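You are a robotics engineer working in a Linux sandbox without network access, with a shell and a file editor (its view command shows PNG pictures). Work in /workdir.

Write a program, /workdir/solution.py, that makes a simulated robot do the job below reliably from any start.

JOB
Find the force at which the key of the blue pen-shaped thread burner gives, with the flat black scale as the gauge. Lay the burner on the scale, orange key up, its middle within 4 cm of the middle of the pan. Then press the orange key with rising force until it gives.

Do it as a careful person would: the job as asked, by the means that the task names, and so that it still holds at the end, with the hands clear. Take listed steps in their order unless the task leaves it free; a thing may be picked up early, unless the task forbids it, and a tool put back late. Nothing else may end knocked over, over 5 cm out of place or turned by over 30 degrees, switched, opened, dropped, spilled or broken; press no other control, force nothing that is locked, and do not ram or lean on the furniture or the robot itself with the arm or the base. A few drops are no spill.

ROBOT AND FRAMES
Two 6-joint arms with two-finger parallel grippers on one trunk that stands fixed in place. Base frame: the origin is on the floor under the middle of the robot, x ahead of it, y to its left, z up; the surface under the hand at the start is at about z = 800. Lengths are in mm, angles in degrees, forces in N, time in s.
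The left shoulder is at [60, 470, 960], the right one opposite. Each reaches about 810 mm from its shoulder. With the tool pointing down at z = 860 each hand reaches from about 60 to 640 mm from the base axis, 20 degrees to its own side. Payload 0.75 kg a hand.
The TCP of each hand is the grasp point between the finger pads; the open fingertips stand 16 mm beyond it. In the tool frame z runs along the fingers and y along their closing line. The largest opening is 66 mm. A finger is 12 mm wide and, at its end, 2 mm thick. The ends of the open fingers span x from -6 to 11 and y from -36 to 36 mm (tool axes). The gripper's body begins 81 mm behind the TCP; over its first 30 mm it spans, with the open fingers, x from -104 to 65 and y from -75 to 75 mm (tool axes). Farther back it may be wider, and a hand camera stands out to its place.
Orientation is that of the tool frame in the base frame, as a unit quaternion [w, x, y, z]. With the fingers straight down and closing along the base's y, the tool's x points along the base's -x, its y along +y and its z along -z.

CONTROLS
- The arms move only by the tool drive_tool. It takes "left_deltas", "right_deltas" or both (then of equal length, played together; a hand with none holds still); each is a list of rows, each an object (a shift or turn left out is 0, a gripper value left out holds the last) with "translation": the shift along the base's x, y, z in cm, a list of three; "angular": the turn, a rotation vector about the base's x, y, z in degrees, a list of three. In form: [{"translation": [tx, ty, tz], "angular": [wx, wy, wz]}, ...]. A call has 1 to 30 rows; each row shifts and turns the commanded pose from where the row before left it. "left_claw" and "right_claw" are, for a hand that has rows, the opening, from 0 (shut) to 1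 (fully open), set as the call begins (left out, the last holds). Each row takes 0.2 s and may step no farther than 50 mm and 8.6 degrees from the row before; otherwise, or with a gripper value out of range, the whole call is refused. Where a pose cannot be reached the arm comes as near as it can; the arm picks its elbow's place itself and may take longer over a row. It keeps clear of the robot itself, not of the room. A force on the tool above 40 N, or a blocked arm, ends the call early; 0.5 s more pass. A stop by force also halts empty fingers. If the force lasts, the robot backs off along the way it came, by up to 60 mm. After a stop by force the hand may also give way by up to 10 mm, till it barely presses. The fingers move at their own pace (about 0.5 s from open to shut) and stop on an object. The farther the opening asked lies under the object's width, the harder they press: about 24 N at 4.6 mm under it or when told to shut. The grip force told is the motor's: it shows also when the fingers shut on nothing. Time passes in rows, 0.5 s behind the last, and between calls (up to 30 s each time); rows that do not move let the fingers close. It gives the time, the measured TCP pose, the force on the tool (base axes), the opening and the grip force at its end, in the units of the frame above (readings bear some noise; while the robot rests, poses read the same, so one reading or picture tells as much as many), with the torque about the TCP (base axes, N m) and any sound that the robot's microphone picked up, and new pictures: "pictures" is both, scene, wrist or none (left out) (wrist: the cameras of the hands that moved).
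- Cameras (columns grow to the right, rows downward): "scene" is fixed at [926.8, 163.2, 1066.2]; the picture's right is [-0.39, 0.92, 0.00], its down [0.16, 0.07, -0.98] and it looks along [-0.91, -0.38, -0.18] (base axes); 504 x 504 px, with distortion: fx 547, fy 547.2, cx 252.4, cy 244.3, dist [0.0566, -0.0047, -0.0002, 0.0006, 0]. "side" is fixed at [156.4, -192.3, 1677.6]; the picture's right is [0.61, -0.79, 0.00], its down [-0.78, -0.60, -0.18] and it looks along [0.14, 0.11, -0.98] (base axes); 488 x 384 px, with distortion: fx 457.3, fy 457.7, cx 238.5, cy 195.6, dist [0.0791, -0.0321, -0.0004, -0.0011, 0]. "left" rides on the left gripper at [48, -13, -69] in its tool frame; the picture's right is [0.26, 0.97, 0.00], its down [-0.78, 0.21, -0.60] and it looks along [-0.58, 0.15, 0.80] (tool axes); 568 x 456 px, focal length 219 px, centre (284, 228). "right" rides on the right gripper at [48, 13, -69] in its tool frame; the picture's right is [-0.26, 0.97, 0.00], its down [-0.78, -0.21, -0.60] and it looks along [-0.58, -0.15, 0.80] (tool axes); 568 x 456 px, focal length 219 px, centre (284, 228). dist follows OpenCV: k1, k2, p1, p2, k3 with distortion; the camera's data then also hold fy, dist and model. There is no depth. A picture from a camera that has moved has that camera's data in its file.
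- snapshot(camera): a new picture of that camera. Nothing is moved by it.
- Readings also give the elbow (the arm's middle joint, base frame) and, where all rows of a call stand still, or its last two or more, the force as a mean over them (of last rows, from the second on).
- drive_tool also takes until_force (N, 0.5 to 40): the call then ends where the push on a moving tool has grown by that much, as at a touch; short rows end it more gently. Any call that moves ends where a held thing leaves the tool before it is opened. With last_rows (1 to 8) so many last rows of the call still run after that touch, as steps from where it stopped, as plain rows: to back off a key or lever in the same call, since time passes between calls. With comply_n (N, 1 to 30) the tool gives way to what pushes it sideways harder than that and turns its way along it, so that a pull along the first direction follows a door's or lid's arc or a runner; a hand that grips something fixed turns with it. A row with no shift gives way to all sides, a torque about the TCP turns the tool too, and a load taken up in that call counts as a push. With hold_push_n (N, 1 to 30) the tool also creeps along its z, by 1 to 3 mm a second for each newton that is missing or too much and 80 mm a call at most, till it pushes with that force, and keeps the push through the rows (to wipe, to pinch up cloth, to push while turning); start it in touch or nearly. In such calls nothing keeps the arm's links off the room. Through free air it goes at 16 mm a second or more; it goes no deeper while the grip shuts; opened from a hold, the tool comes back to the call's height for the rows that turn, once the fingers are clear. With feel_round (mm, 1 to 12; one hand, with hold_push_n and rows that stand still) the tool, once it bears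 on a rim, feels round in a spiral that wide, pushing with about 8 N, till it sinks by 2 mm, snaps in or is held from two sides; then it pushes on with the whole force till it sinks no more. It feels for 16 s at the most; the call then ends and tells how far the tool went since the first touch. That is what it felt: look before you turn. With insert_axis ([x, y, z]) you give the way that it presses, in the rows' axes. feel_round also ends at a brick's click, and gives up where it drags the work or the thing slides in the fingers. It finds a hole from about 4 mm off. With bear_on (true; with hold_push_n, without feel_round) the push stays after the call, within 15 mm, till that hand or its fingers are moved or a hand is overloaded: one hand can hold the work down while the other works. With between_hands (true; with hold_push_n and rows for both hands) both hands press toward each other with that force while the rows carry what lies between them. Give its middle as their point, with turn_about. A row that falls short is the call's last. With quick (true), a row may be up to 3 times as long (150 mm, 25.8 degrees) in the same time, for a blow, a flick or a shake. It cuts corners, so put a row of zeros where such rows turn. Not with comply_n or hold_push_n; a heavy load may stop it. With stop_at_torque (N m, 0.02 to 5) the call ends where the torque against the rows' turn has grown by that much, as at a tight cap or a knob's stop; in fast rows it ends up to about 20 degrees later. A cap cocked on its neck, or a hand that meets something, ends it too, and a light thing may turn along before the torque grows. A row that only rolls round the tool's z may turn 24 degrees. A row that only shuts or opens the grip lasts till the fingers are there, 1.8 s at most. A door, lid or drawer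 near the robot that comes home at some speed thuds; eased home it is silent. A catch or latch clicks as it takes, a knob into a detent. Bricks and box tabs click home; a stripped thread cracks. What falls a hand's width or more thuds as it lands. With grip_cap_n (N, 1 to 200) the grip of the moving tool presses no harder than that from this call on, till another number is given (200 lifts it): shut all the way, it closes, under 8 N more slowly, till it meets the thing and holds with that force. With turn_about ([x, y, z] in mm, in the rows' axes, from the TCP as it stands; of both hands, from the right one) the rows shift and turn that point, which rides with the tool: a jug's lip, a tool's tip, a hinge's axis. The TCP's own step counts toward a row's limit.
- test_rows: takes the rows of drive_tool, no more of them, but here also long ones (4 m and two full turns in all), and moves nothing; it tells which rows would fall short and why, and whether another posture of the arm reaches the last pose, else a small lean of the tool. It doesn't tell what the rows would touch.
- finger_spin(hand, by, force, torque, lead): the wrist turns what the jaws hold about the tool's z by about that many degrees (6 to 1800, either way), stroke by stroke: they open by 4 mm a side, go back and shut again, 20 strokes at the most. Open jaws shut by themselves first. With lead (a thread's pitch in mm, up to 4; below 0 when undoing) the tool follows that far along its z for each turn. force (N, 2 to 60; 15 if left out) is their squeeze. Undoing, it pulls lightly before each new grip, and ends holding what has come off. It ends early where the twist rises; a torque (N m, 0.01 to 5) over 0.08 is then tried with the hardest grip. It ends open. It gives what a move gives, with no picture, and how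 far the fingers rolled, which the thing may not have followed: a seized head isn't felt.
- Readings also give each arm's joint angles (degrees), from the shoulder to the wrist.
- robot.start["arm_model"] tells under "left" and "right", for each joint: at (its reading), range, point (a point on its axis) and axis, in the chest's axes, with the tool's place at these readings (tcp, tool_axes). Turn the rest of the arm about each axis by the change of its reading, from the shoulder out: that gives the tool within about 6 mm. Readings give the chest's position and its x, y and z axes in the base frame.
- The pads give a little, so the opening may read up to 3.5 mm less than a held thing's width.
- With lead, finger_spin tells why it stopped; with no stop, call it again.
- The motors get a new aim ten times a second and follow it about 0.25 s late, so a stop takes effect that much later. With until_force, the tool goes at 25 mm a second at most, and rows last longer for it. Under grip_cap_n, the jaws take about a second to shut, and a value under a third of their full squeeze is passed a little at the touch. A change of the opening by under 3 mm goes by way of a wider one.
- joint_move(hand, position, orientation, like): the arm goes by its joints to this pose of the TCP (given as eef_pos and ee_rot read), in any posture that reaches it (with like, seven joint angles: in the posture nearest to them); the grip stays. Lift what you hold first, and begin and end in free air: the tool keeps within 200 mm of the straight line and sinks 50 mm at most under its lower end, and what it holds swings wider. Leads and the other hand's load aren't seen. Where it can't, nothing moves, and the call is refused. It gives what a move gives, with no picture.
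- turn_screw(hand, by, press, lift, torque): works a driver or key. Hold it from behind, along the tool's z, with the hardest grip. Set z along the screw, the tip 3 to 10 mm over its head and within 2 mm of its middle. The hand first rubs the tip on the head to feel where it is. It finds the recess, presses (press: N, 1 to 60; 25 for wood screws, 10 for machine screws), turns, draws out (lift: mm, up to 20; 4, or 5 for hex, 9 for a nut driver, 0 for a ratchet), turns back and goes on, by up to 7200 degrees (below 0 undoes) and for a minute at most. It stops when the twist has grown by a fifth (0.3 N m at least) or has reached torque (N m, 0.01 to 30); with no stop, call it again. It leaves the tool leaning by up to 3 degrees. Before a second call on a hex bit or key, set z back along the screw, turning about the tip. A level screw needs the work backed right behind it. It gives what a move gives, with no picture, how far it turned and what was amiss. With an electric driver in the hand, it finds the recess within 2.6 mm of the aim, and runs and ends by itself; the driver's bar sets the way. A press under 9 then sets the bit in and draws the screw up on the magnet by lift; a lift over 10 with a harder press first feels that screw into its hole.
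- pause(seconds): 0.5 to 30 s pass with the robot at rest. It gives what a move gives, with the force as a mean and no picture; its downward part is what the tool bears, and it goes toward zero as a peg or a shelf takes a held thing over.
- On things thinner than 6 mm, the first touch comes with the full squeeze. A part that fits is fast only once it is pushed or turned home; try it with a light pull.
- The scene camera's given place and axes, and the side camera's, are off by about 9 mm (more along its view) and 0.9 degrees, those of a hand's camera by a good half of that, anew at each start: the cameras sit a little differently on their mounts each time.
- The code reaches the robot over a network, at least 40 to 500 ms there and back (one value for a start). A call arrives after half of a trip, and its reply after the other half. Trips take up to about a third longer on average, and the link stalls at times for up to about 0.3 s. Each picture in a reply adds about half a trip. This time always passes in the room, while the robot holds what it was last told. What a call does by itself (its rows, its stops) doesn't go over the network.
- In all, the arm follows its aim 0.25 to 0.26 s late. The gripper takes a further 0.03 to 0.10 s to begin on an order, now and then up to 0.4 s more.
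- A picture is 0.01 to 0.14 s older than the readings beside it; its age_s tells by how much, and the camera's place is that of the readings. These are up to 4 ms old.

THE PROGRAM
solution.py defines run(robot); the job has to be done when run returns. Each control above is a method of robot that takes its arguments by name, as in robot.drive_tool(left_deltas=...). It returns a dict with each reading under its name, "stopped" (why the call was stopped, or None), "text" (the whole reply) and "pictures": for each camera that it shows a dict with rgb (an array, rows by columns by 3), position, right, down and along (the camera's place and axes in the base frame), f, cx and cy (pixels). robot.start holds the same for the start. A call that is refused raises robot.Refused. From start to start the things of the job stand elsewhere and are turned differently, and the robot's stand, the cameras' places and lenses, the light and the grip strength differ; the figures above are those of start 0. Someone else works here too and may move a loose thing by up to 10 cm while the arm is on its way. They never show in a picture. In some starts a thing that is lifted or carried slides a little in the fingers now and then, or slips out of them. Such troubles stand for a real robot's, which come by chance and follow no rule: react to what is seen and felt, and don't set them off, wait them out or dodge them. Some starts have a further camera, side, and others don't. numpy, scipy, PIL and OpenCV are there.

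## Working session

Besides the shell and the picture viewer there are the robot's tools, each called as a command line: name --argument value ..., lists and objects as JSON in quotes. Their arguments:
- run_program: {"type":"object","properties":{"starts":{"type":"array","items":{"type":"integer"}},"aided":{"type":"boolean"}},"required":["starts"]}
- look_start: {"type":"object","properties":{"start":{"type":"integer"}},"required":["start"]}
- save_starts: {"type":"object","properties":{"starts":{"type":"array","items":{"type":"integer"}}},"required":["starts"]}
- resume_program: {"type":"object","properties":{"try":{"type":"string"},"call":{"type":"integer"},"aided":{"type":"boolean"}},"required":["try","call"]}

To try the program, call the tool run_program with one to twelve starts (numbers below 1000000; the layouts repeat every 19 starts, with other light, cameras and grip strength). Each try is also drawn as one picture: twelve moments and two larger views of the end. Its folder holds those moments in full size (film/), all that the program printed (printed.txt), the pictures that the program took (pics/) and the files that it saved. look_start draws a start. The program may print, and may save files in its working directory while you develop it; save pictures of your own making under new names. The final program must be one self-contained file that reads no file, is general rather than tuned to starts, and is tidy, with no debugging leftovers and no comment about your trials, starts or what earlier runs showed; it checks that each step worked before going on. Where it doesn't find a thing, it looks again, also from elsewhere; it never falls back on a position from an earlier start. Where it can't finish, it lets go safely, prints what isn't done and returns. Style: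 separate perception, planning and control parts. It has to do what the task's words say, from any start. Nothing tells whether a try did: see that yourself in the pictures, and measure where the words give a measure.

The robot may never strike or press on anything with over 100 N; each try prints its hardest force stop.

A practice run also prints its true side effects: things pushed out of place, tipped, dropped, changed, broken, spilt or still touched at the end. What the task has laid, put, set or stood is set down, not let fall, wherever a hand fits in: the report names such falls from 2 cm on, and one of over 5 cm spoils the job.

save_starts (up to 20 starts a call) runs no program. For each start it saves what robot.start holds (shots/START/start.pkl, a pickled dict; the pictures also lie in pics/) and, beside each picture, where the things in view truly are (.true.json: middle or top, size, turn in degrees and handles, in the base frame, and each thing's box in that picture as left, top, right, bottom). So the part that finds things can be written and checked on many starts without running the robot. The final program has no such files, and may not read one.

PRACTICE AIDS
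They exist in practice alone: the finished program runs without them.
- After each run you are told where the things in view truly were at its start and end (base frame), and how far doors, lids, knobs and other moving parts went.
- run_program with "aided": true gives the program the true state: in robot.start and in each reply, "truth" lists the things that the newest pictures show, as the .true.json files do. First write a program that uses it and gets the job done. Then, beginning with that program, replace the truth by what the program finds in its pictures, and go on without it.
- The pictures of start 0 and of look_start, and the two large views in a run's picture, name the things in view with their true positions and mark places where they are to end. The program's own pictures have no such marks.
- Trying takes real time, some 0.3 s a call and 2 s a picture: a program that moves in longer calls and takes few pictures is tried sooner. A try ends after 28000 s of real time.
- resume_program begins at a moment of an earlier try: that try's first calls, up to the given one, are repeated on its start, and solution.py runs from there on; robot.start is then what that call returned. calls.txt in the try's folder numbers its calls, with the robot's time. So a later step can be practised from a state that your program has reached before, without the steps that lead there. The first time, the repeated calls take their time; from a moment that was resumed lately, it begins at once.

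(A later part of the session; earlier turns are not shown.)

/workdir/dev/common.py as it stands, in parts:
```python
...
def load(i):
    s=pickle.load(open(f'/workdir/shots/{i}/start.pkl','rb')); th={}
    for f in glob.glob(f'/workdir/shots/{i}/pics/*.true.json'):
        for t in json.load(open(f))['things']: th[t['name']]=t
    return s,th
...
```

```bash
cd /workdir && cat src/55_table.py src/60_plan.py src/70_arm.py
```

```text
# ======================================================================================
# Perception: free room on the table
# ======================================================================================

def over_scale(points, scale):
    local = scale.local(points)[..., :2]
    return ((local > SCALE_SPAN[0]) & (local < SCALE_SPAN[1])).all(axis=-1)


class FreeRoom:
    """How far each spot of the table near the burner is from other things, edges and unseen parts."""
    CELL, CORNER, CELLS = 2.0, np.array([140.0, -260.0]), (190, 260)

    def __init__(self, view, burner, scale):
        places = self.CORNER + self.CELL * np.moveaxis(np.indices(self.CELLS), 0, -1)
        places = np.dstack([places, np.full(self.CELLS, burner.origin[2] - BURNER_HALF)])
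        pixels = view.project(places)
        colours = np.log(np.dstack([sample(view.rgb[..., k], pixels) for k in range(3)]) + 20.0)
        detail = gaussian_filter(colours, (1, 1, 0)) - gaussian_filter(colours, (5, 5, 0))
        taken = np.linalg.norm(detail, axis=-1) > 0.2
        taken &= ~(np.abs(burner.local(places)[..., :2]) < [BURNER_END + 12.0, BURNER_HALF + 20.0]).all(axis=-1)
        taken |= over_scale(places, scale) | ~view.shows(pixels)
        self.distance = self.CELL * distance_transform_edt(~taken)

    def at(self, points):
        cells = (points[..., :2] - self.CORNER) / self.CELL
        return map_coordinates(self.distance, np.moveaxis(cells, -1, 0), order=1)


# ======================================================================================
# Planning
# ======================================================================================

SIDE = {"left": 1.0, "right": -1.0}
REACH = 568.0           # from the shoulder, measured level, for work with the fingers pointing down
ARM_LENGTH, WRIST_HEIGHT, WRIST_RANGE = 592.0, 236.0, 168.0
GAUGE_ANGLE = 83.0      # from a hand's camera round to the display, for the camera to see all of the text
GRIP_DEPTH = 4.5        # of the fingertips under the burner's axis
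OFF_MIDDLE_PLANNED, OFF_MIDDLE_ALLOWED, OFF_MIDDLE_IN_PASSING = 22.0, 32.0, 52.0


def other(hand):
    return HANDS[1 - HANDS.index(hand)]


def shoulder(hand):
    return np.array([60.0, 470.0 * SIDE[hand], 960.0])


def stretch(hand, point):
    return flat_distance(point, shoulder(hand))


def nearest_hand(point):
    return min(HANDS, key=lambda hand: stretch(hand, point))


def within_reach(hand, tip):
    """The nearest place at the same height that the fingertips reach while they point down."""
    from_shoulder = np.asarray(tip, float) - shoulder(hand)
    limit = np.sqrt(ARM_LENGTH ** 2 - (from_shoulder[2] + WRIST_HEIGHT) ** 2)
    share = min(1.0, limit / stretch(hand, tip))
    return shoulder(hand) + from_shoulder * [share, share, 1.0]


def pointing_down(heading):
    """Tool axes with the fingers straight down and the camera on the side of the heading."""
    return turn(UP * heading) @ np.diag([1.0, -1.0, -1.0])


def wrist_angle(hand, point, heading):
    return wrap(heading - 180.0 - bearing(point - shoulder(hand)))


def twist_between(hand, start, start_heading, end, end_heading):
    """The turn about the vertical from one heading to another, the way round that the wrist allows."""
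    swing = wrap(bearing(end - shoulder(hand)) - bearing(start - shoulder(hand)))
    return swing + wrist_angle(hand, end, end_heading) - wrist_angle(hand, start, start_heading)


def grip_point(burner):
    return burner.point([GRIP_X, 0.0, 0.0]) - GRIP_DEPTH * UP


def grip_turn(hand, burner):
    """The hand's heading less the burner's: 0 with the camera over the nose, if the wrist turns that far."""
    return 0.0 if abs(wrist_angle(hand, grip_point(burner), burner.heading)) < WRIST_RANGE else 180.0


def gauge_heading(hand, tip, scale):
    """The heading at which a hand that works at this place on the pan has the display in view."""
    return bearing(scale.origin - tip) + SIDE[hand] * GAUGE_ANGLE


def carrying_hand(burner, scale):
    """Of the hands that reach the burner, the one nearer to the pan."""
    grip = grip_point(burner)
    able = [hand for hand in HANDS if stretch(hand, grip) < REACH + 8.0] or [nearest_hand(grip)]
    return min(able, key=lambda hand: stretch(hand, scale.point(PAN_MIDDLE)))


def off_middle(burner, scale):
    return flat_distance(burner.origin, scale.point(PAN_MIDDLE))


def laid_well(burner, scale):
    """Whether the burner lies key up near the middle of the pan, where a hand reaches its key."""
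    key = burner.point(KEY_TOP)
    return (key_is_up(burner) and off_middle(burner, scale) < OFF_MIDDLE_ALLOWED
            and stretch(nearest_hand(key), key) < REACH + 12.0)


def places_on_pan(hand, turned, scale):
    """Poses on the pan, in the scale's frame, at which this hand can lay the burner; the best first."""
    shifts = np.array(list(itertools.product(np.arange(-40.0, 9.0, 2.0), np.arange(-52.0, 53.0, 2.0), [0.0])))
    for shift in sorted(shifts, key=lambda shift: np.linalg.norm(shift - [-6.0, 0.0, 0.0])):
        middle = PAN_MIDDLE + shift + BURNER_HALF * UP
        heading = -90.0 * SIDE[hand] - turned
        for _ in range(2):
            grip = scale.point(grip_point(lying(middle, heading)))
            heading = gauge_heading(hand, grip, scale) - scale.heading - turned
        if stretch(hand, grip) < REACH:
            yield lying(middle, heading)


def plan_place_on_pan(hand, turned, scale):
    """Where on the pan this hand lays the burner: for good, or else for the other hand to move on; or None."""
    passing = None
    for place in places_on_pan(hand, turned, scale):
        burner = scale @ place
        key, off = burner.point(KEY_TOP), off_middle(burner, scale)
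        if off < OFF_MIDDLE_PLANNED and stretch(nearest_hand(key), key) < REACH + 4.0:
            return place
        if passing is None and off < OFF_MIDDLE_IN_PASSING and stretch(other(hand), grip_point(burner)) < REACH - 6.0:
            passing = place
    return passing


def plan_place_on_table(hand, turned, burner, room):
    """The freest pose on the table, in reach of both hands, at which to pass the burner on; or None."""
    body = np.array([[x, 0.0, 0.0] for x in np.linspace(BURNER_REAR, BURNER_END - 10.0, 9)])
    fingers = np.array([[GRIP_X, y, 0.0] for y in (-20.0, 20.0)])
    best, best_score = None, 0.0
    for x, y, heading in itertools.product(range(260, 380, 6), range(-60, 61, 6), range(-180, 180, 15)):
        grip = np.array([x, y, burner.origin[2]])
        longest = max(stretch(each, grip) for each in HANDS)
        if longest < REACH - 4.0 and abs(wrist_angle(hand, grip, heading + turned)) < WRIST_RANGE - 8.0:
            place = lying(grip, heading) @ lying([-GRIP_X, 0.0, 0.0], 0.0)
            free = room.at(place.point(np.vstack([body, fingers]))).min() - BURNER_HALF
            score = min(free, 25.0) + 0.1 * (REACH - longest) + 3.0 * (grip_turn(other(hand), place) == 0.0)
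            if free > 4.0 and score > best_score:
                best, best_score = place, score
    return best


def lookouts(near):
    """Places from which to search the table, beginning over a likely spot if there is one."""
    places = [] if near is None else [np.array([near[0] + 10.0, near[1], 960.0])]
    places += [np.array([x, y, 1010.0]) for x, y in ((300, -210), (300, 110), (400, -250), (400, 200),
                                                     (330, -480), (330, 420), (500, -330), (500, 330))]
    return places


# ======================================================================================
# Control: one arm
# ======================================================================================

OPEN_GAP, SQUEEZE = 44.0, 20.0
TRAVEL_Z = TABLE_Z + 85.0
STORED_LIFT = 10.0      # what friction holds back of a lift comes free in the next level move


class Arm:
    """One arm with its gripper and camera.

    The soft joints leave the tool some way off its command. So each shift is reckoned from where the
    tool is read to be, and the steps that need it are closed over the camera's view.
    """

    def __init__(self, robot, hand):
        self.robot, self.hand, self.parked = robot, hand, False
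        self.mount = self.grey = self.view = None
        self.take_in(robot.start)
        self.aim = self.tool.axes

    def take_in(self, reply):
        w, x, y, z = reply[self.hand + "_ee_rot"]
        self.tool = Pose(Rotation.from_quat([x, y, z, w]).as_matrix(), np.array(reply[self.hand + "_eef_pos"], float))
        self.gap = float(reply[self.hand + "_finger_gap"])
        self.heard_click = any(line.startswith("heard") and "click" in line for line in reply["text"].splitlines())
        picture = reply["pictures"].get(self.hand)
        if picture is not None and self.mount is None and self.gap > FULL_GAP - 2.0:
            self.mount, self.grey = calibrate_mount(self.hand, picture, self.gap), grey_of(picture)
        known = picture is not None and self.mount is not None
        self.view = View(picture, self.tool, self.mount, self.gap, self.grey) if known else None

    @property
    def tip(self):
        return self.tool.point(TIP_MIDDLE)

    @property
    def heading(self):
        return bearing(self.aim[:, 0])

    @property
    def grips_barrel(self):
        return 13.0 < self.gap < 24.0

    def drive(self, shift=(0, 0, 0), twist=0.0, lean=(0, 0, 0), gap=None, pace=30.0, rest=1, look=True):
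        """Shifts the command, twists it about the vertical and leans it, in one call; then rests some rows."""
        count = max(int(np.ceil(max(np.linalg.norm(shift) / pace, np.hypot(twist, np.linalg.norm(lean)) / 8.0))), 1)
        path = [turn(UP * twist * share) @ turn(np.multiply(lean, share)) for share in np.linspace(0.0, 1.0, count + 1)]
        rows = [{"translation": (np.divide(shift, 10.0 * count)).tolist(), "angular": turn_vector(b @ a.T).tolist()}
                for a, b in zip(path, path[1:])] + [{"translation": [0.0, 0.0, 0.0]}] * rest
        order = {} if gap is None else {self.hand + "_claw": gap / FULL_GAP, "grip_cap_n": SQUEEZE}
        self.parked, self.aim = False, path[-1] @ self.aim
        for first in range(0, len(rows), 30):
            order[self.hand + "_deltas"] = rows[first:first + 30]
            reply = self.robot.drive_tool(pictures="wrist" if look and first + 30 >= len(rows) else "none", **order)
            self.take_in(reply)
            if reply["stopped"]:
                self.aim = self.tool.axes
                raise Disturbed(f"the {self.hand} arm was stopped ({reply['stopped']})")

    def look(self):
        self.drive(rest=0)

    def twist_to(self, tip, heading):
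        return twist_between(self.hand, self.tip, self.heading, np.asarray(tip, float), heading)

    def go(self, tip, heading=None, **options):
        """Moves the fingertips straight to a place. With a heading, the tool is also set upright and turned to it."""
        tip = within_reach(self.hand, tip)
        if heading is None:
            return self.drive(tip - self.tip, **options)
        twist = self.twist_to(tip, heading)
        lean = turn_vector(pointing_down(heading - twist) @ self.aim.T)
        end = tip - turn(UP * twist) @ turn(lean) @ self.tool.axes @ TIP_MIDDLE
        return self.drive(end - self.tool.origin, twist, lean, **options)

    def rise_to(self, z, **options):
        """Goes straight up until the fingertips are at this height; the joints give way only by degrees."""
        place = np.array([*self.tip[:2], z])
        for _ in range(4):
            if self.tip[2] < z - 5.0:
                self.go(place + 4.0 * UP, **options)

    def travel(self, tip, heading, **options):
        """Goes to a place above the things on the table, rising clear of them first."""
        self.rise_to(TRAVEL_Z - 5.0, rest=0, look=False)
        self.go(tip, heading, **{"rest": 2, **options})

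    def park(self):
        if not self.parked:
            self.travel([290.0, 390.0 * SIDE[self.hand], 990.0], 180.0, rest=0, look=False)
            self.parked = True

    def calibrate(self):
        """Finds the camera's mount over other parts of the table if the first picture did not tell it."""
        for x, y in ((300.0, 200.0), (280.0, 350.0), (350.0, 280.0), (260.0, 120.0)):
            if self.mount is None:
                self.travel([x, y * SIDE[self.hand], 930.0], 180.0, gap=FULL_GAP, rest=4)
        if self.mount is None:
            raise GiveUp(f"the {self.hand} camera does not show its fingertips")
```

```bash
cd /workdir && cat src/80_job.py; cat dev/build.sh dev/trace.py dev/show.py dev/base.py
```

```text
# ======================================================================================
# Control: the job
# ======================================================================================

CLEARANCE = 20.0        # of the carried burner over the scale: enough to pass, yet low in case it slips
UNDERSIDE = np.array([[BURNER_REAR + 4.0, 0.0, -BURNER_HALF], [BURNER_FRONT - 4.0, 0.0, -BURNER_HALF],
                      [BURNER_END, 0.0, -1.0]])
LEVEL = np.array([1.0, 1.0, 0.0])
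TOUCH_GRAMS, MOST_GRAMS, CLOSE_GRAMS = 5, 900, 20
NEWTONS_PER_GRAM = 0.00981


def underside(burner, support=lying([0.0, 0.0, 0.0], 0.0)):
    """The height of the burner's lowest point over a support, or else over the floor."""
    return float(support.local(burner.point(UNDERSIDE))[:, 2].min())


@dataclass
class Press:
    """One press of the key: the scale's readings, less the burner's weight, just before and just after the click."""
    weight: int
    before: int
    after: int

    @property
    def spread(self):
        return self.after - self.before


class Job:
    """Keeps what is known of burner and scale, and takes the next step that is still missing."""

    def __init__(self, robot):
        self.arms = {hand: Arm(robot, hand) for hand in HANDS}
        self.arm = None
        self.burner = self.scale = self.last_seen = None
        self.hold, self.turned, self.table_z = None, 0.0, TABLE_Z
        self.presses = []

    # ---- Keeping track of things

    def use(self, hand):
        """Takes this arm for the next steps, with the other one out of its way."""
        self.arms[other(hand)].park()
        self.arm = self.arms[hand]
        self.arm.calibrate()

    def search(self):
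        """Finds burner and scale, from where the cameras are or else from one lookout after another."""
        views = [arm.view for arm in self.arms.values() if arm.view is not None]
        places = lookouts(self.last_seen)
        while True:
            for view in views:
                self.burner = self.burner or find_burner(view)
                self.scale = self.scale or find_scale(view)
            if self.burner and self.scale:
                return
            if not places:
                raise GiveUp("the burner cannot be seen" if self.burner is None else "the scale cannot be seen")
            self.use(nearest_hand(places[0]))
            self.arm.travel(places.pop(0), 180.0, gap=FULL_GAP)
            views = [self.arm.view]

    def see_burner(self, leeway):
        """Takes the lying burner's pose from the newest picture; it must be about where it was."""
        before = self.burner
        self.burner = track_burner(self.arm.view, before) or find_burner(self.arm.view)
        self.last_seen = (self.burner or before).origin
        if self.burner is None:
            raise Disturbed("the burner is not where it was")
        turned = abs(wrap(self.burner.heading - before.heading))
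        if flat_distance(self.burner.origin, before.origin) > leeway or turned > 15.0:
            raise Disturbed("the burner has moved")

    def see_scale(self):
        """Takes the scale's pose from the newest picture; tells whether the display shows in it."""
        scale = find_scale(self.arm.view) or track_scale(self.arm.view, self.scale)
        self.scale = scale or self.scale
        return scale is not None

    def see_held(self):
        """Checks that the burner is still in the hand, and notes how it sits there now."""
        arm = self.arm
        if not arm.grips_barrel:
            raise Disturbed("the burner is not between the fingers")
        self.burner = track_held_burner(arm.view, arm.tool @ self.hold) or arm.tool @ self.hold
        self.hold, self.last_seen = arm.tool.inverse() @ self.burner, self.burner.origin

    def read_scale(self):
        return read_display(self.arm.view, self.scale) if self.see_scale() else None

    # ---- Laying the burner on the scale

    def move_burner(self):
        """Brings the burner to the middle of the pan, or as a first leg into the other hand's reach."""
        hand = carrying_hand(self.burner, self.scale)
        self.use(hand)
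        self.turned = grip_turn(hand, self.burner)
        on_pan = plan_place_on_pan(hand, self.turned, self.scale)
        if on_pan is None and hand == nearest_hand(self.scale.point(PAN_MIDDLE)):
            raise GiveUp("the middle of the pan is out of reach")
        on_table = None if on_pan else self.find_passing_place()
        self.pick_up()
        if on_pan:
            self.lay_on_pan(on_pan)
        else:
            self.carry(lambda: on_table)
            self.set_down()
        self.let_go()
        self.see_burner(leeway=30.0)
        self.see_scale()

    def find_passing_place(self):
        arm = self.arm
        for x in (320.0, 350.0, 290.0):
            arm.travel([x, 70.0 * SIDE[arm.hand], 990.0], 180.0, gap=FULL_GAP)
            self.see_burner(leeway=45.0)
            self.see_scale()
            place = plan_place_on_table(arm.hand, self.turned, self.burner, FreeRoom(arm.view, self.burner, self.scale))
            if place:
                return place
        raise GiveUp("there is no free place at which to pass the burner from hand to hand")

    def pick_up(self):
        """Comes down over the barrel by sight, behind the key, and grips it."""
        arm = self.arm
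        arm.travel([*grip_point(self.burner)[:2], TRAVEL_Z], self.burner.heading + self.turned, gap=OPEN_GAP)
        self.see_burner(leeway=45.0)
        for height, aside, above in ((32.0, 5.0, 10.0), (0.0, 4.0, 2.0)):
            for _ in range(5):
                goal = grip_point(self.burner) + height * UP
                if flat_distance(goal, arm.tip) < aside and arm.tip[2] - goal[2] < above:
                    break
                arm.go(goal, self.burner.heading + self.turned, pace=12.0)
                self.see_burner(leeway=15.0)
            if flat_distance(grip_point(self.burner), arm.tip) > 7.0:
                raise Disturbed("the fingers did not get over the barrel")
        self.hold = arm.tool.inverse() @ self.burner
        self.table_z = underside(self.burner) - SCALE_HEIGHT * over_scale(self.burner.origin, self.scale)
        arm.drive(gap=0.0, rest=6)
        self.see_held()

    def carry(self, goal):
        """Takes the burner over goal() in short stages, low, and looks at it and for the scale after each."""
        arm, stored_lift = self.arm, 0.0
        for _ in range(30):
            climb = self.table_z + SCALE_HEIGHT + CLEARANCE - underside(self.burner)
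            way = (grip_point(goal()) - grip_point(self.burner)) * LEVEL
            twist = arm.twist_to(arm.tip + way, goal().heading + self.turned)
            if np.linalg.norm(way) < 7.0 and abs(twist) < 3.0:
                return
            if climb > 8.0:
                arm.drive(climb * UP, pace=15.0)
                stored_lift = STORED_LIFT
            else:
                share = 1.0 / max(1.0, np.linalg.norm(way) / 60.0, abs(twist) / 48.0)
                arm.go(arm.tip + share * way + (climb - stored_lift) * UP, arm.heading + share * twist, pace=15.0)
                stored_lift = 0.0
            self.see_held()
            self.scale = find_scale(arm.view) or self.scale
        raise Disturbed("the hand did not get to the place for the burner")

    def lay_on_pan(self, place):
        """Takes the burner to a place on the scale, levels it and lowers it until the display shows a load."""
        arm, came_from = self.arm, self.burner
        self.carry(lambda: self.scale @ place)
        if not self.see_scale():
            self.carry(lambda: came_from)
            self.scale = None
            raise Disturbed("the scale is not where it was")
        for _ in range(40):
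            height, grams = underside(self.burner, self.scale), self.read_scale()
            if height < -4.0 or (height < 8.0 and grams) or (height < 0.0 and grams is None):
                return
            if height > 7.0:
                lean = 0.7 * np.degrees(np.cross(self.burner.axes[:, 2], self.scale.axes[:, 2]))
                arm.drive(-min(height - 4.0, 8.0) * UP, lean=lean, pace=8.0)
            else:
                arm.drive(-np.clip(height, 1.2, 2.5) * UP, rest=0)
            self.see_held()
        raise Disturbed("the burner did not come to rest on the pan")

    def set_down(self):
        """Lowers the burner until what is under it stops it."""
        arm, stalls = self.arm, 0
        floor = self.table_z + SCALE_HEIGHT * bool(self.scale and over_scale(self.burner.origin, self.scale))
        for _ in range(30):
            height, before = underside(self.burner) - floor, arm.tip[2]
            if stalls >= 2 or self.burner.origin[2] - BURNER_HALF < floor - 6.0:
                return
            arm.drive(-np.clip(height - 5.0, 2.0, 12.0) * UP, pace=8.0)
            self.see_held()
            stalls = stalls + 1 if height < 6.0 and before - arm.tip[2] < 0.9 else 0

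    def let_go(self):
        self.hold = None
        self.arm.drive(gap=OPEN_GAP, rest=4, look=False)
        self.arm.rise_to(TRAVEL_Z - 10.0, rest=0, look=False)
        self.arm.look()

    # ---- Measuring

    def measure(self):
        """Presses the key once, with the display in view, and draws back."""
        self.use(nearest_hand(self.burner.point(KEY_TOP)))
        key = self.come_over_key()
        self.arm.drive(gap=0.0, rest=4)
        weight = self.read_scale()
        if weight is None or weight < TOUCH_GRAMS:
            raise Disturbed("the scale does not show the burner's weight")
        self.presses.append(self.press_until_click(key, weight))
        self.press_home(self.presses[-1])
        self.arm.rise_to(TRAVEL_Z - 10.0, rest=0, look=False)
        self.arm.drive(gap=OPEN_GAP, rest=4)
        self.see_burner(leeway=15.0)
        self.see_scale()

    def come_over_key(self):
        """Brings the open fingers down to just over the key, by sight; returns the key's place.

        The arm corrects its place truly only while it goes down, so the way is split into stages.
        """
        arm, key = self.arm, self.burner.point(KEY_TOP)
        heading = gauge_heading(arm.hand, key, self.scale)
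        arm.travel([*key[:2], TRAVEL_Z], heading, gap=OPEN_GAP)
        self.see_burner(leeway=45.0)
        for height in (26.0, 14.0, 9.0, 6.0):
            self.see_scale()
            key = self.burner.point(KEY_TOP)
            if arm.tip[2] > key[2] + height:
                arm.go(key + height * UP, gauge_heading(arm.hand, key, self.scale), pace=8.0)
                self.see_burner(leeway=15.0)
        key = self.burner.point(KEY_TOP)
        if not laid_well(self.burner, self.scale):
            raise Disturbed("the burner does not lie well on the pan")
        if flat_distance(key, arm.tip) > 3.5 or arm.tip[2] < key[2] + 2.0:
            raise Disturbed("the fingertips did not come to rest over the key")
        return key

    def press_until_click(self, key, weight):
        """Raises the load on the key by a few grams from look to look until it clicks."""
        arm, load, gain, blind = self.arm, 0, 0, 0
        for _ in range(150):
            height, aside = arm.tip[2] - key[2], (key - arm.tip) * LEVEL
            if load > MOST_GRAMS or height < -8.0 or blind > 3:
                break
            if load >= TOUCH_GRAMS:
                arm.drive((0.0 if gain > 6 else -0.2) * UP, rest=0)
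            elif height > 3.0 and np.linalg.norm(aside) > 1.2:
                arm.drive(0.5 * aside, rest=0)
            else:
                arm.drive(-np.clip((height - 2.5) / 3.0, 0.25, 1.2) * UP, rest=0)
            grams = self.read_scale()
            if arm.heard_click:
                return Press(weight, load, MOST_GRAMS if grams is None else max(grams - weight, load))
            blind = blind + 1 if grams is None else 0
            if grams is not None:
                load, gain = grams - weight, grams - weight - load
        raise Disturbed("the key did not give under a load that could be read")

    def press_home(self, press):
        """Follows the key on to the end of its short travel, where the load rises steeply."""
        grams = press.weight + press.after
        for _ in range(20):
            if grams is None or grams - press.weight > 1.3 * press.before:
                return
            self.arm.drive(-0.25 * UP, rest=0)
            grams = self.read_scale()

    @property
    def measured(self):
        return len(self.presses) >= 3 or any(press.spread <= CLOSE_GRAMS for press in self.presses)

    # ---- The whole

    def free_hand(self):
        """Sets the burner down if it is in the hand, lets go and rises clear."""
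        if self.hold is not None and self.arm.grips_barrel:
            with suppress(Disturbed):
                self.set_down()
        with suppress(Disturbed):
            if self.arm.gap < 8.0:
                self.arm.rise_to(TRAVEL_Z - 10.0, rest=0, look=False)
            self.let_go()

    def do(self):
        for _ in range(16):
            try:
                self.search()
                if not laid_well(self.burner, self.scale):
                    self.move_burner()
                elif not self.measured:
                    self.measure()
                else:
                    return
            except Disturbed as trouble:
                print(f"Looking again, as {trouble}.")
                if self.arm is not None:
                    self.free_hand()
                self.burner = None
        raise GiveUp("too many steps went wrong")

    def report(self):
        if not (self.burner and self.scale and laid_well(self.burner, self.scale)):
            print("Not done: the burner was not seen to lie key up in the middle of the pan.")
        if not self.presses:
            print("Not done: the key was not pressed until it gave, so its force is not known.")
            return
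        press = min(self.presses, key=lambda each: each.spread)
        low, high = press.before * NEWTONS_PER_GRAM, press.after * NEWTONS_PER_GRAM
        print(f"The key gives at about {(low + high) / 2:.2f} N: between {press.before} g and {press.after} g "
              f"on the scale, on top of the burner's own {press.weight} g.")


def run(robot):
    job = Job(robot)
    try:
        job.do()
    except (GiveUp, robot.Refused) as reason:
        print(f"Giving up, as {reason}.")
        if job.hold is not None:
            job.free_hand()
    for arm in job.arms.values():
        with suppress(Disturbed):
            arm.park()
    job.report()
#!/bin/sh
cd /workdir; cat src/[1-9]*.py > solution.py; [ "$1" = final ] || cat dev/trace.py >> solution.py; python -c "import ast;ast.parse(open('solution.py').read())" && wc -l solution.py


# ---- development tracing
import pickle, sys, traceback
_run = run
class _Logged:
    def __init__(s, robot):
        s.r = robot; s.n = 0; s.log = []; s.start = robot.start; s.Refused = robot.Refused
    def drive_tool(s, **k):
        rep = s.r.drive_tool(**k); s.n += 1
        f = sys._getframe(2); names = []
        while f and len(names) < 3 and f.f_code.co_name not in ('do', 'run'):
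            names.append(f.f_code.co_name); f = f.f_back
        h = 'left' if 'left_deltas' in k else 'right'
        d = 10 * np.sum([r['translation'] for r in k[h + '_deltas']], axis=0)
        s.log.append(dict(n=s.n, hand=h, by='<'.join(names), d=d, rep={a: b for a, b in rep.items() if a != 'pictures'},
                          pics={c: {a: b for a, b in p.items() if a != 'rgb'} for c, p in rep['pictures'].items()}, notes=[]))
        return rep
    def note(s, t):
        if s.log: s.log[-1]['notes'].append(t)
def run(robot):
    global read_display
    np.set_printoptions(precision=1, suppress=True)
    R = _Logged(robot)
    def show(p): return None if p is None else '%s h%.0f p%.0f r%.0f' % (p.origin, p.heading, np.degrees(np.arcsin(p.axes[2, 0])), p.roll)
    def wrap_(name, text):
        f = getattr(Job, name)
        def g(self, *a, **k):
            try: return f(self, *a, **k)
            finally: R.note(text(self, *a))
        setattr(Job, name, g)
    wrap_('see_burner', lambda j, *a: 'B %s' % show(j.burner))
    wrap_('see_scale', lambda j: 'S %s %.2f=%d' % (show(j.scale), *decipher(j.arm.view, j.scale)))
    wrap_('see_held', lambda j: 'H %s u%.1f' % (show(Pose(np.diag([1., -1, -1]), np.zeros(3)) @ j.hold), underside(j.burner) - j.table_z))
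    wrap_('search', lambda j: 'found B %s S %s' % (show(j.burner), show(j.scale)))
    thb = track_held_burner
    def thb2(v, e):
        p = thb(v, e)
        if p is None: R.note('LOSTHELD')
        return p
    globals()['track_held_burner'] = thb2
    try: _run(R)
    except Exception: print(traceback.format_exc())
    pickle.dump(R.log, open('log.pkl', 'wb'))
import sys,pickle,glob,numpy as np
from scipy.spatial.transform import Rotation
np.set_printoptions(precision=1,suppress=True)
d=sorted(glob.glob('/workdir/runs/*_start%s'%sys.argv[1]))[-1]; L=pickle.load(open(d+'/log.pkl','rb'))
lo=int(sys.argv[2]) if len(sys.argv)>2 else 0; hi=int(sys.argv[3]) if len(sys.argv)>3 else 9999
for e in L:
    if not lo<=e['n']<=hi: continue
    r=e['rep'];h=e['hand'];q=r[h+'_ee_rot'];R=Rotation.from_quat([*q[1:],q[0]]).as_matrix(); tip=np.array(r[h+'_eef_pos'])+R@[3.7,0,16]
    x=[l for l in r['text'].split('\n') if not l.startswith(('left','right','chest','time_s'))]
    print(e['n'],h[0],e['by'].replace('go<','').replace('rise_to','rise'),'d',e['d'],'t%.0f'%r['time_s'],tip,'h%.0f'%np.degrees(np.arctan2(R[1,0],R[0,0])),'Fz%.0f'%r[h+'_force'][2],'g%.0f'%r[h+'_finger_gap'],r['stopped'] or '',*x,*e['notes'])
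import sys,json,pickle,glob,time,os; sys.path.insert(0,'/workdir/dev')
exec(''.join(open(f).read() for f in sorted(glob.glob('/workdir/src/[1-9]*.py'))))
from common import load
np.set_printoptions(precision=1,suppress=True,linewidth=160)
def tool_of(r,h):
    q=r[h+'_ee_rot']; return Pose(Rotation.from_quat([*q[1:],q[0]]).as_matrix(),np.array(r[h+'_eef_pos']))
def start_view(s,h):
    p=s['pictures'][h]; m=calibrate_mount(h,p,66.)
    if m is None: print('no mount',h); m=nominal_mount(h)
    return View(p,tool_of(s,h),m,66.,grey_of(p))
```

```bash
cd /workdir && python dev/show.py 49 | cut -c1-260; echo; python dev/show.py 54 | cut -c1-260; cat runs/008_start49/printed.txt runs/008_start54/printed.txt; ls runs/008_start49 shots/11
```

```text
1 l travel<park d [  4.  367.3 -36.1] t4 [289.7 390.7 996.5] h180 Fz4 g66 
2 r travel<find_passing_place d [-10.4 182.3 -85.6] t6 [319.2 -73.9 990. ] h-180 Fz-8 g66  B [ 322.5 -192.5  812. ] h155 p3 r-2 S [306.6  20.5 822.9] h1 p-0 r-0 0.93=0
3 r travel<find_passing_place d [30.8  3.9  0. ] t8 [348.4 -68.3 990.4] h-180 Fz-8 g66  B [ 323.  -191.9  814.2] h155 p3 r-4 S [307.3  20.4 823.3] h1 p0 r-1 0.92=0
4 r travel<find_passing_place d [-58.4  -1.7  -0.4] t10 [294.9 -67.2 978.3] h-180 Fz4 g66  B [ 322.6 -191.3  812.8] h155 p4 r-2 S [307.6  21.3 821.2] h1 p0 r0 0.93=0
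5 r travel<park d [  -4.9 -322.8   11.7] t14 [ 290.  -385.1 1003. ] h-180 Fz4 g66 

1 l travel<park d [-58.  352.3  38.4] t4 [291.3 388.7 998.9] h180 Fz2 g66 
2 r travel<search d [-113.1   97.1  -15.2] t6 [ 301.2 -209.7 1005.4] h-180 Fz4 g66 
3 r travel<park d [ -11.2 -180.3  -15.4] t8 [ 289.  -390.   997.2] h-180 Fz5 g66 
4 l travel<search d [   8.7 -278.7   11.1] t12 [ 299.5  114.2 1006.1] h180 Fz-8 g66  found B [ 331.5 -110.   807.1] h31 p-4 r8 S [253.2  74.6 816.4] h-3 p-0 r1
5 l travel<park d [ -9.5 275.8 -16.1] t14 [293.  384.4 991.8] h180 Fz3 g66 
6 r travel<pick_up d [  23.5  270.8 -112.2] t21 [ 317.5 -123.9  882.8] h30 Fz-1 g44  B [ 350.6 -132.6  813.6] h37 p0 r-1
7 r pick_up<move_burner d [ 22.  -17.5 -41.8] t23 [ 340.7 -135.5  845.8] h37 Fz5 g44  B None
8 r let_free_hand d [0. 0. 0.] t25 [ 340.7 -136.3  845.4] h37 Fz5 g44 
9 r rise<let_go d [ 0.   0.  33.6] t26 [ 336.1 -141.3  857.6] h37 Fz-9 g44 
10 r rise<let_go d [ 4.6  5.1 21.4] t27 [ 341.6 -134.8  878.7] h37 Fz-8 g44 
11 r look<let_free_hand d [0. 0. 0.] t28 [ 342.  -134.5  879.8] h37 Fz-9 g44  found B [ 316.5 -201.1  811.8] h39 p3 r-1 S [253.2  74.6 816.4] h-3 p-0 r1
12 r travel<find_passing_place d [-17.1  65.4 110.2] t36 [ 323.8  -71.2 1004.8] h-180 Fz-9 g66  B [ 319.2 -202.9  813.1] h38 p2 r1 S [253.2  74.6 816.4] h-3 p-0 r1 0.00=0
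13 r travel<find_passing_place d [ 26.2   1.2 -14.8] t38 [347.3 -69.4 989.2] h-180 Fz-3 g66  B [ 318.8 -201.4  812.5] h38 p3 r2 S [253.2  74.6 816.4] h-3 p-0 r1 0.00=0
14 r travel<find_passing_place d [-57.3  -0.6   0.8] t40 [294.7 -68.7 976.7] h180 Fz6 g66  B [ 319.1 -201.1  814.2] h39 p3 r2 S [270.4  47.4 815.3] h0 p2 r-1 0.90=0
15 r travel<park d [  -4.7 -321.3   13.3] t44 [ 290.3 -386.2 1004.9] h-180 Fz3 g66 
Giving up, as there is no free place at which to pass the burner from hand to hand.
Not done: the burner was not seen to lie key up in the middle of the pan.
Not done: the key was not pressed until it gave, so its force is not known.
Looking again, as the burner is not where it was.
Giving up, as there is no free place at which to pass the burner from hand to hand.
Not done: the burner was not seen to lie key up in the middle of the pan.
Not done: the key was not pressed until it gave, so its force is not known.
runs/008_start49:
calls.txt
film
film.png
log.pkl
pics
printed.txt
solution.py

shots/11:
pics
start.pkl
```

```bash
cd /workdir && python dev/show.py 39 0 45| cut -c1-260; cat runs/008_start39/printed.txt
```

```text
1 l travel<park d [-45.6 287.7 -43.5] t3 [289.4 388.7 995.7] h180 Fz5 g66 
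2 r travel<find_passing_place d [ 56.3  42.8 -61.4] t5 [317.7 -73.7 991. ] h180 Fz-6 g66  B [402.2 -93.5 808.6] h-56 p1 r-1 S [309.8  80.5 807.7] h2 p-0 r-3 0.87=0
3 r travel<pick_up d [  70.6   -5.3 -106. ] t10 [391.5 -81.4 885.5] h-56 Fz-2 g44  B [399.9 -89.3 810.2] h-56 p3 r-2
4 r pick_up<move_burner d [  0.5   3.7 -48.5] t12 [396.6 -76.7 840.9] h-56 Fz6 g44  B [400.3 -87.  810.2] h-55 p3 r-3
5 r pick_up<move_burner d [ -4.2   1.2 -35.9] t13 [392.8 -75.8 805.6] h-56 Fz6 g44  B [400.7 -84.9 809.8] h-55 p3 r-3
6 r pick_up<move_burner d [0. 0. 0.] t16 [390.4 -76.1 802.3] h-56 Fz4 g18  H [16.2  0.2 -8.2] h-0 p3 r-1 u0.3
7 r carry<move_burner d [ 0.   0.  37.7] t18 [386.2 -80.6 817.2] h-56 Fz-8 g18  H [ 17.    0.1 -18.7] h-0 p2 r0 u5.2
8 r carry<move_burner d [ 0.   0.  32.8] t20 [386.3 -80.  848. ] h-55 Fz-10 g18  H [ 17.    0.  -18.6] h-0 p2 r0 u36.4
9 r carry<move_burner d [-54.9  21.6  -8.4] t22 [333.7 -57.4 846. ] h-72 Fz-5 g0  H [ 17.    0.  -18.6] h-0 p2 r0 u36.4
10 r rise<free_hand d [ 0.  0. 33.] t23 [333.3 -57.9 846.5] h-72 Fz2 g0 stopped in row 1 (right hand): the held thing left the tool; the commanded pose is now the measured one stopped in row 1 (right hand): the held thing left the tool; the commanded pose is n
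11 r rise<travel d [ 0.  -0.  37.5] t24 [331.9 -59.4 867.2] h-72 Fz-9 g0 
12 r rise<travel d [ 1.4  1.6 16.8] t25 [333.  -57.6 883.2] h-72 Fz-9 g0 
13 r travel<search d [ 74.8 -38.4  76.9] t28 [405.  -87.3 981.3] h-180 Fz-9 g66  found B [367.9 -72.8 809.6] h-66 p-1 r-89 S [309.   82.1 811.9] h3 p-0 r-4
14 r travel<find_passing_place d [-85.   17.3   8.7] t30 [323.3 -70.4 977.4] h-180 Fz6 g66  B [371.  -69.9 809.5] h-66 p1 r-84 S [309.8  81.6 808.8] h2 p0 r-3 0.86=0
15 r travel<find_passing_place d [26.7  0.4 12.6] t32 [ 347.2  -71.4 1003.2] h-180 Fz-6 g66  B [370.2 -72.5 810.3] h-66 p1 r-85 S [309.8  79.3 808.7] h2 p0 r-3 0.86=0
16 r travel<find_passing_place d [-57.2   1.4 -13.2] t34 [293.  -68.  977.9] h-180 Fz5 g66  B [371.6 -69.7 811.4] h-65 p-0 r-86 S [311.3  82.1 808.1] h2 p0 r-3 0.87=0
17 r travel<pick_up d [ 66.4  13.  -92.9] t39 [360.2 -60.6 897.2] h-65 Fz-1 g44  B [371.1 -67.5 810.3] h-66 p3 r-87
18 r pick_up<move_burner d [  5.2   5.8 -60.1] t41 [367.4 -52.4 840.7] h-65 Fz5 g44  B [371.3 -64.2 810.3] h-66 p3 r-88
19 r pick_up<move_burner d [ -1.8   0.9 -35.7] t42 [366.9 -51.9 805.3] h-65 Fz6 g44  B [371.6 -62.1 809.7] h-66 p3 r-89
20 r pick_up<move_burner d [0. 0. 0.] t45 [365.2 -53.2 802.5] h-65 Fz2 g18  H [13.9  0.1 -8.4] h-1 p4 r-90 u0.1
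21 r carry<move_burner d [ 0.   0.  37.9] t47 [360.6 -58.8 815.5] h-65 Fz-9 g18  H [13.9  0.1 -8.5] h-1 p3 r-90 u12.5
22 r carry<move_burner d [ 0.   0.  25.5] t48 [361.  -57.6 841.2] h-65 Fz-10 g18  H [13.9  0.1 -8.7] h-1 p4 r-91 u38.0
23 r carry<move_burner d [-59.6   0.  -10. ] t50 [305.2 -55.6 838.2] h-71 Fz-3 g18  H [13.9  0.2 -8.7] h-1 p4 r-92 u34.9
24 r carry<move_burner d [-38.2  -2.2   3.1] t52 [267.3 -56.9 842.7] h-75 Fz-3 g18  H [13.9  0.1 -8.8] h-1 p4 r-91 u39.1
25 r set_down<move_burner d [  0.   0. -12.] t53 [267.9 -55.5 838.8] h-75 Fz-0 g18  H [13.9  0.1 -8.7] h-1 p4 r-91 u35.8
26 r set_down<move_burner d [  0.   0. -12.] t54 [268.6 -53.7 835.9] h-75 Fz4 g18  H [13.9  0.1 -8.7] h-1 p4 r-91 u33.6
27 r set_down<move_burner d [  0.   0. -12.] t55 [268.2 -53.3 826.6] h-75 Fz5 g18  H [13.9  0.1 -8.6] h-1 p4 r-91 u24.5
28 r set_down<move_burner d [  0.   0. -12.] t56 [268.4 -53.3 814.4] h-75 Fz5 g18  H [13.9  0.1 -8.6] h-1 p4 r-90 u12.0
29 r set_down<move_burner d [ 0.  0. -7.] t58 [268.5 -53.7 807.6] h-75 Fz6 g18  H [13.9  0.1 -8.6] h-1 p4 r-90 u5.2
30 r set_down<move_burner d [ 0.  0. -2.] t59 [268.1 -53.6 805.3] h-75 Fz5 g18  H [13.9  0.1 -8.6] h-1 p4 r-90 u2.9
31 r set_down<move_burner d [ 0.  0. -2.] t60 [267.9 -53.3 804. ] h-75 Fz6 g18  H [13.9  0.1 -8.6] h-1 p4 r-90 u1.5
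32 r set_down<move_burner d [ 0.  0. -2.] t61 [268.2 -53.3 802.7] h-75 Fz8 g18  H [13.9  0.1 -8.5] h-1 p4 r-90 u0.1
33 r set_down<move_burner d [ 0.  0. -2.] t62 [268.5 -52.9 802.4] h-75 Fz8 g18  H [13.9  0.1 -8.4] h-1 p5 r-90 u-0.4
34 r set_down<move_burner d [ 0.  0. -2.] t63 [268.5 -52.3 802. ] h-75 Fz14 g18  H [13.9  0.  -8.3] h-1 p5 r-90 u-1.1
35 r let_move_burner d [0. 0. 0.] t65 [269.  -52.5 799.2] h-75 Fz10 g44 
36 r rise<let_go d [ 0.   0.  79.8] t66 [265.1 -59.2 854.7] h-75 Fz-9 g44 
37 r rise<let_go d [ 3.9  6.7 24.3] t67 [269.2 -52.  877.6] h-75 Fz-9 g44 
38 r look<let_move_burner d [0. 0. 0.] t67 [269.7 -51.1 879.7] h-75 Fz-8 g44  B [271.7 -66.4 810.5] h-76 p5 r-88 S [309.1  86.5 809.9] h3 p-0 r-4 0.90=0 found B [271.7 -66.4 810.5] h-76 p5 r-88 S [309.1  86.5 809.9] h3 p-0 r-4
39 r travel<park d [  25.2 -343.2  110.3] t71 [ 293.6 -383.4 1007.5] h-179 Fz1 g44 
40 l travel<pick_up d [ -23.9 -445.4 -110.7] t75 [267.9 -48.7 880.1] h104 Fz-3 g44  B [266.2 -59.8 802.5] h-79 p-13 r-86
41 l pick_up<move_burner d [ -4.4   2.3 -47. ] t77 [264.9 -46.5 837.8] h101 Fz4 g44  B [267.5 -58.7 805.4] h-79 p-9 r-82
42 l pick_up<move_burner d [ -0.    1.4 -34.7] t78 [264.5 -44.8 803.7] h101 Fz6 g44  B [268.7 -59.6 806.4] h-79 p-7 r-83
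43 l pick_up<move_burner d [0. 0. 0.] t81 [263.6 -43.5 799.1] h101 Fz4 g18  H [-12.7  -0.5  -8.7] h180 p-5 r-84 u0.8
44 l carry<lay_on_pan<move_burner d [ 0.   0.  37.2] t83 [261.1 -37.  810.2] h101 Fz-10 g18  H [-12.7  -0.4  -8.7] h-180 p-5 r-85 u8.0
45 l carry<lay_on_pan<move_burner d [ 0.  0. 30.] t84 [261.8 -39.6 839.5] h101 Fz-9 g18  H [-12.8  -0.3  -8.4] h-180 p-6 r-84 u37.1
Looking again, as the burner is not between the fingers.
Looking again, as the burner did not come to rest on the pan.
Looking again, as the scale is not where it was.
Looking again, as the burner did not come to rest on the pan.
Looking again, as the fingers did not get over the barrel.
Looking again, as the burner is not between the fingers.
Looking again, as the left arm was stopped (stopped in row 2 (left hand): the held thing left the tool; the commanded pose is now the measured one).
Looking again, as the burner did not come to rest on the pan.
Looking again, as the left arm was stopped (stopped in row 2 (left hand): the held thing left the tool; the commanded pose is now the measured one).
Looking again, as the burner did not come to rest on the pan.
Looking again, as the burner is not between the fingers.
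Looking again, as the left arm was stopped (stopped in row 2 (left hand): the force on the tool passed its limit at 40 N (the readings are from after the stop); the commanded pose is now the measured one).
Looking again, as the burner did not come to rest on the pan.
Looking again, as the burner is not between the fingers.
Looking again, as the left arm was stopped (stopped in row 1 (left hand): the force on the tool passed its limit at 40 N (the readings are from after the stop); the commanded pose is now the measured one).
Giving up, as too many steps went wrong.
Not done: the burner was not seen to lie key up in the middle of the pan.
Not done: the key was not pressed until it gave, so its force is not known.
```

```bash
cd /workdir && python dev/show.py 42 0 30| cut -c1-230; cat runs/008_start42/printed.txt | cut -c1-150 | head -30; python - <<'E'
import pickle,glob,re
for d in sorted(glob.glob('runs/00[78]*')):
    L=pickle.load(open(d+'/log.pkl','rb')); prev=None; out=[]
    for e in L:
        for n in e['notes']:
            if n.startswith('H'):
                v=[float(x) for x in re.findall(r'-?\d+\.?\d*',n)]
                if prev and prev[0]==e['n']-1 and (abs(v[2]-prev[1][2])>2 or abs(v[0]-prev[1][0])>3): out.append((e['n'],round(v[0]-prev[1][0],1),round(v[2]-prev[1][2],1),round(v[4]-prev[1][4]),e['by'][:8]))
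                prev=(e['n'],v)
    print(d,out[:14])
E
```

```text
1 r travel<park d [ -23.1 -231.6  -62.5] t4 [ 287.  -390.6  992. ] h-180 Fz5 g66 
2 l travel<pick_up d [ -28.  -204.  -162.5] t6 [286.9 -47.8 883. ] h176 Fz-4 g44  B [260.8 -64.9 815.6] h175 p3 r0
3 l pick_up<move_burner d [-12.2 -18.3 -40.6] t8 [275.4 -66.2 842.2] h175 Fz-1 g44  B [350.7 -31.  802.6] h178 p1 r6
4 l let_free_hand d [0. 0. 0.] t10 [276.  -67.4 842.2] h175 Fz-2 g44 
5 l rise<let_go d [-2.9  7.3 36.8] t11 [272.9 -58.5 856.3] h175 Fz-1 g44 
6 l rise<let_go d [ 0.2 -1.6 22.7] t12 [272.  -56.9 879. ] h176 Fz-7 g44 
7 l look<let_free_hand d [0. 0. 0.] t13 [272.2 -57.7 882.2] h176 Fz-7 g44  found B [342.2 -33.9 809.4] h178 p3 r-1 S [257.1 133.1 829.4] h-1 p-0 r-0
8 l travel<park d [ 17.9 448.  107.8] t17 [ 293.8  381.  1010.9] h180 Fz3 g44 
9 r travel<find_passing_place d [ 33.  320.6  -2. ] t21 [321.9 -73.6 988.8] h-180 Fz-8 g66  B [350.7 -19.4 813.1] h178 p-2 r-2 S [257.1 133.1 829.4] h-1 p-0 r-0 0.00=0
10 r travel<pick_up d [  42.8   53.5 -103.8] t24 [362.3 -20.  885.6] h178 Fz-1 g44  B [347.7 -20.8 813.4] h177 p1 r-2
11 r pick_up<move_burner d [ -0.6  -1.5 -45. ] t25 [363.7 -18.4 843.2] h177 Fz6 g44  B [345.1 -21.6 810.2] h177 p0 r-2
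12 r pick_up<move_burner d [-4.6 -3.9 -5.5] t26 [359.  -25.5 827.1] h177 Fz2 g44  B [343.5 -21.8 809.5] h177 p-2 r-2
13 r pick_up<move_burner d [ -1.5   3.1 -21.6] t28 [359.7 -21.2 815.1] h177 Fz3 g44  B [342.8 -22.2 809.3] h177 p-2 r-2
14 r pick_up<move_burner d [-2.9 -1.6 -9.8] t29 [357.8 -22.1 804.9] h177 Fz5 g44  B [342.5 -22.5 808.8] h177 p-2 r-2
15 r pick_up<move_burner d [0. 0. 0.] t32 [357.5 -21.8 804.2] h177 Fz4 g18  H [ 18.7  -0.2 -11.1] h-0 p-1 r-2 u0.2
16 r carry<move_burner d [ 0.   0.  37.8] t34 [351.6 -30.3 816.5] h177 Fz-9 g18  H [ 18.7  -0.2 -11.1] h-0 p-2 r-2 u13.3
17 r carry<move_burner d [ 0.   0.  24.7] t36 [351.4 -27.6 842.1] h177 Fz-2 g0 stopped in row 3 (right hand): the held thing left the tool; the commanded pose is now the measured one stopped in row 3 (right hand): the held thing l
18 r rise<free_hand d [ 0.   0.  36.9] t37 [349.4 -30.6 859.2] h178 Fz-8 g0 
19 r rise<free_hand d [ 2.   3.  19.8] t38 [352.5 -25.9 884.7] h178 Fz-8 g0 
20 r let_free_hand d [0. 0. 0.] t40 [352.5 -25.6 886.1] h178 Fz-6 g44 
21 r look<let_free_hand d [0. 0. 0.] t41 [352.6 -25.5 886.5] h178 Fz-6 g44  found B [344.4   1.7 810.2] h170 p-0 r92 S [257.1 133.1 829.4] h-1 p-0 r-0
22 r travel<park d [ -62.9 -364.9  103.6] t45 [ 295.1 -381.9 1009.7] h-180 Fz4 g44 
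23 l travel<pick_up d [  64.4 -382.5 -125.9] t49 [359.5   4.3 882.5] h170 Fz-4 g44  B [340.5 -11.3 816.5] h170 p4 r91
24 l pick_up<move_burner d [ -5.3 -18.  -39.5] t51 [351.6 -10.2 839.6] h170 Fz-0 g44  B [341.1 -10.4 814.4] h170 p3 r89
25 l pick_up<move_burner d [  3.2  -2.5 -30.4] t53 [354.9 -15.8 814.2] h170 Fz4 g44  B [342.   -9.9 813.3] h171 p2 r88
26 l pick_up<move_burner d [ 0.9  3.6 -6. ] t54 [354.2 -13.7 805.9] h170 Fz5 g44  B [342.3  -9.7 812.7] h171 p2 r88
27 l pick_up<move_burner d [0. 0. 0.] t57 [353.6 -12.8 802.7] h171 Fz1 g18  H [15.4 -0.1 -5.7] h1 p2 r90 u0.6
28 l carry<lay_on_pan<move_burner d [ 0.   0.  37.4] t58 [351.6  -8.4 819.2] h171 Fz-8 g18  H [15.4 -0.  -5.7] h0 p2 r90 u16.2
29 l carry<lay_on_pan<move_burner d [ 0.   0.  21.8] t60 [350.7  -7.3 836.8] h171 Fz-8 g18  H [15.5 -0.1 -6. ] h0 p2 r90 u33.2
30 l carry<lay_on_pan d [ 0.6 62.9 -5.2] t62 [354.   48.8 840.7] h-151 Fz-2 g18  H [15.5 -0.3 -5.7] h1 p1 r87 u39.7
Looking again, as the burner has moved.
Looking again, as the right arm was stopped (stopped in row 3 (right hand): the held thing left the tool; the commanded pose is now the measured one).
Looking again, as the left arm was stopped (stopped in row 2 (left hand): the force on the tool passed its limit at 40 N (the readings are from after 
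Giving up, as the burner cannot be seen.
Not done: the burner was not seen to lie key up in the middle of the pan.
Not done: the key was not pressed until it gave, so its force is not known.
runs/007_start19 []
runs/007_start21 []
runs/007_start26 []
runs/008_start39 [(7, 0.8, -10.5, -1, 'carry<mo'), (46, -0.1, -2.3, 3, 'go<carry'), (47, 1.7, -8.7, 5, 'go<carry'), (48, 15.2, 4.8, 2, 'go<carry'), (49, -3.3, -3.8, 0, 'go<carry'), (67, 2.0, 2.8, -1, 'lay_on_p'), (68, -2.2, -2.1, 1, 'lay_on_p'), (78, -2.0, -2.1, 1, 'lay_on_p'), (95, 1.0, 3.9, 1, 'set_down'), (96, 1.1, 3.2, 1, 'set_down'), (112, 0.6, -4.1, 1, 'carry<la'), (151, -0.1, -2.8, 0, 'set_down'), (155, -0.2, 4.7, 0, 'set_down'), (156, 0.5, 5.1, 1, 'set_down')]
runs/008_start41 []
runs/008_start42 []
runs/008_start43 []
runs/008_start44 []
runs/008_start46 []
runs/008_start47 [(9, 0.1, -2.3, 0, 'go<carry'), (10, -0.1, -2.8, -1, 'go<carry')]
runs/008_start48 []
runs/008_start49 []
runs/008_start50 [(65, 0.1, -2.5, 0, 'go<carry'), (68, 0.0, -2.5, 0, 'go<carry')]
runs/008_start52 []
runs/008_start54 []
```

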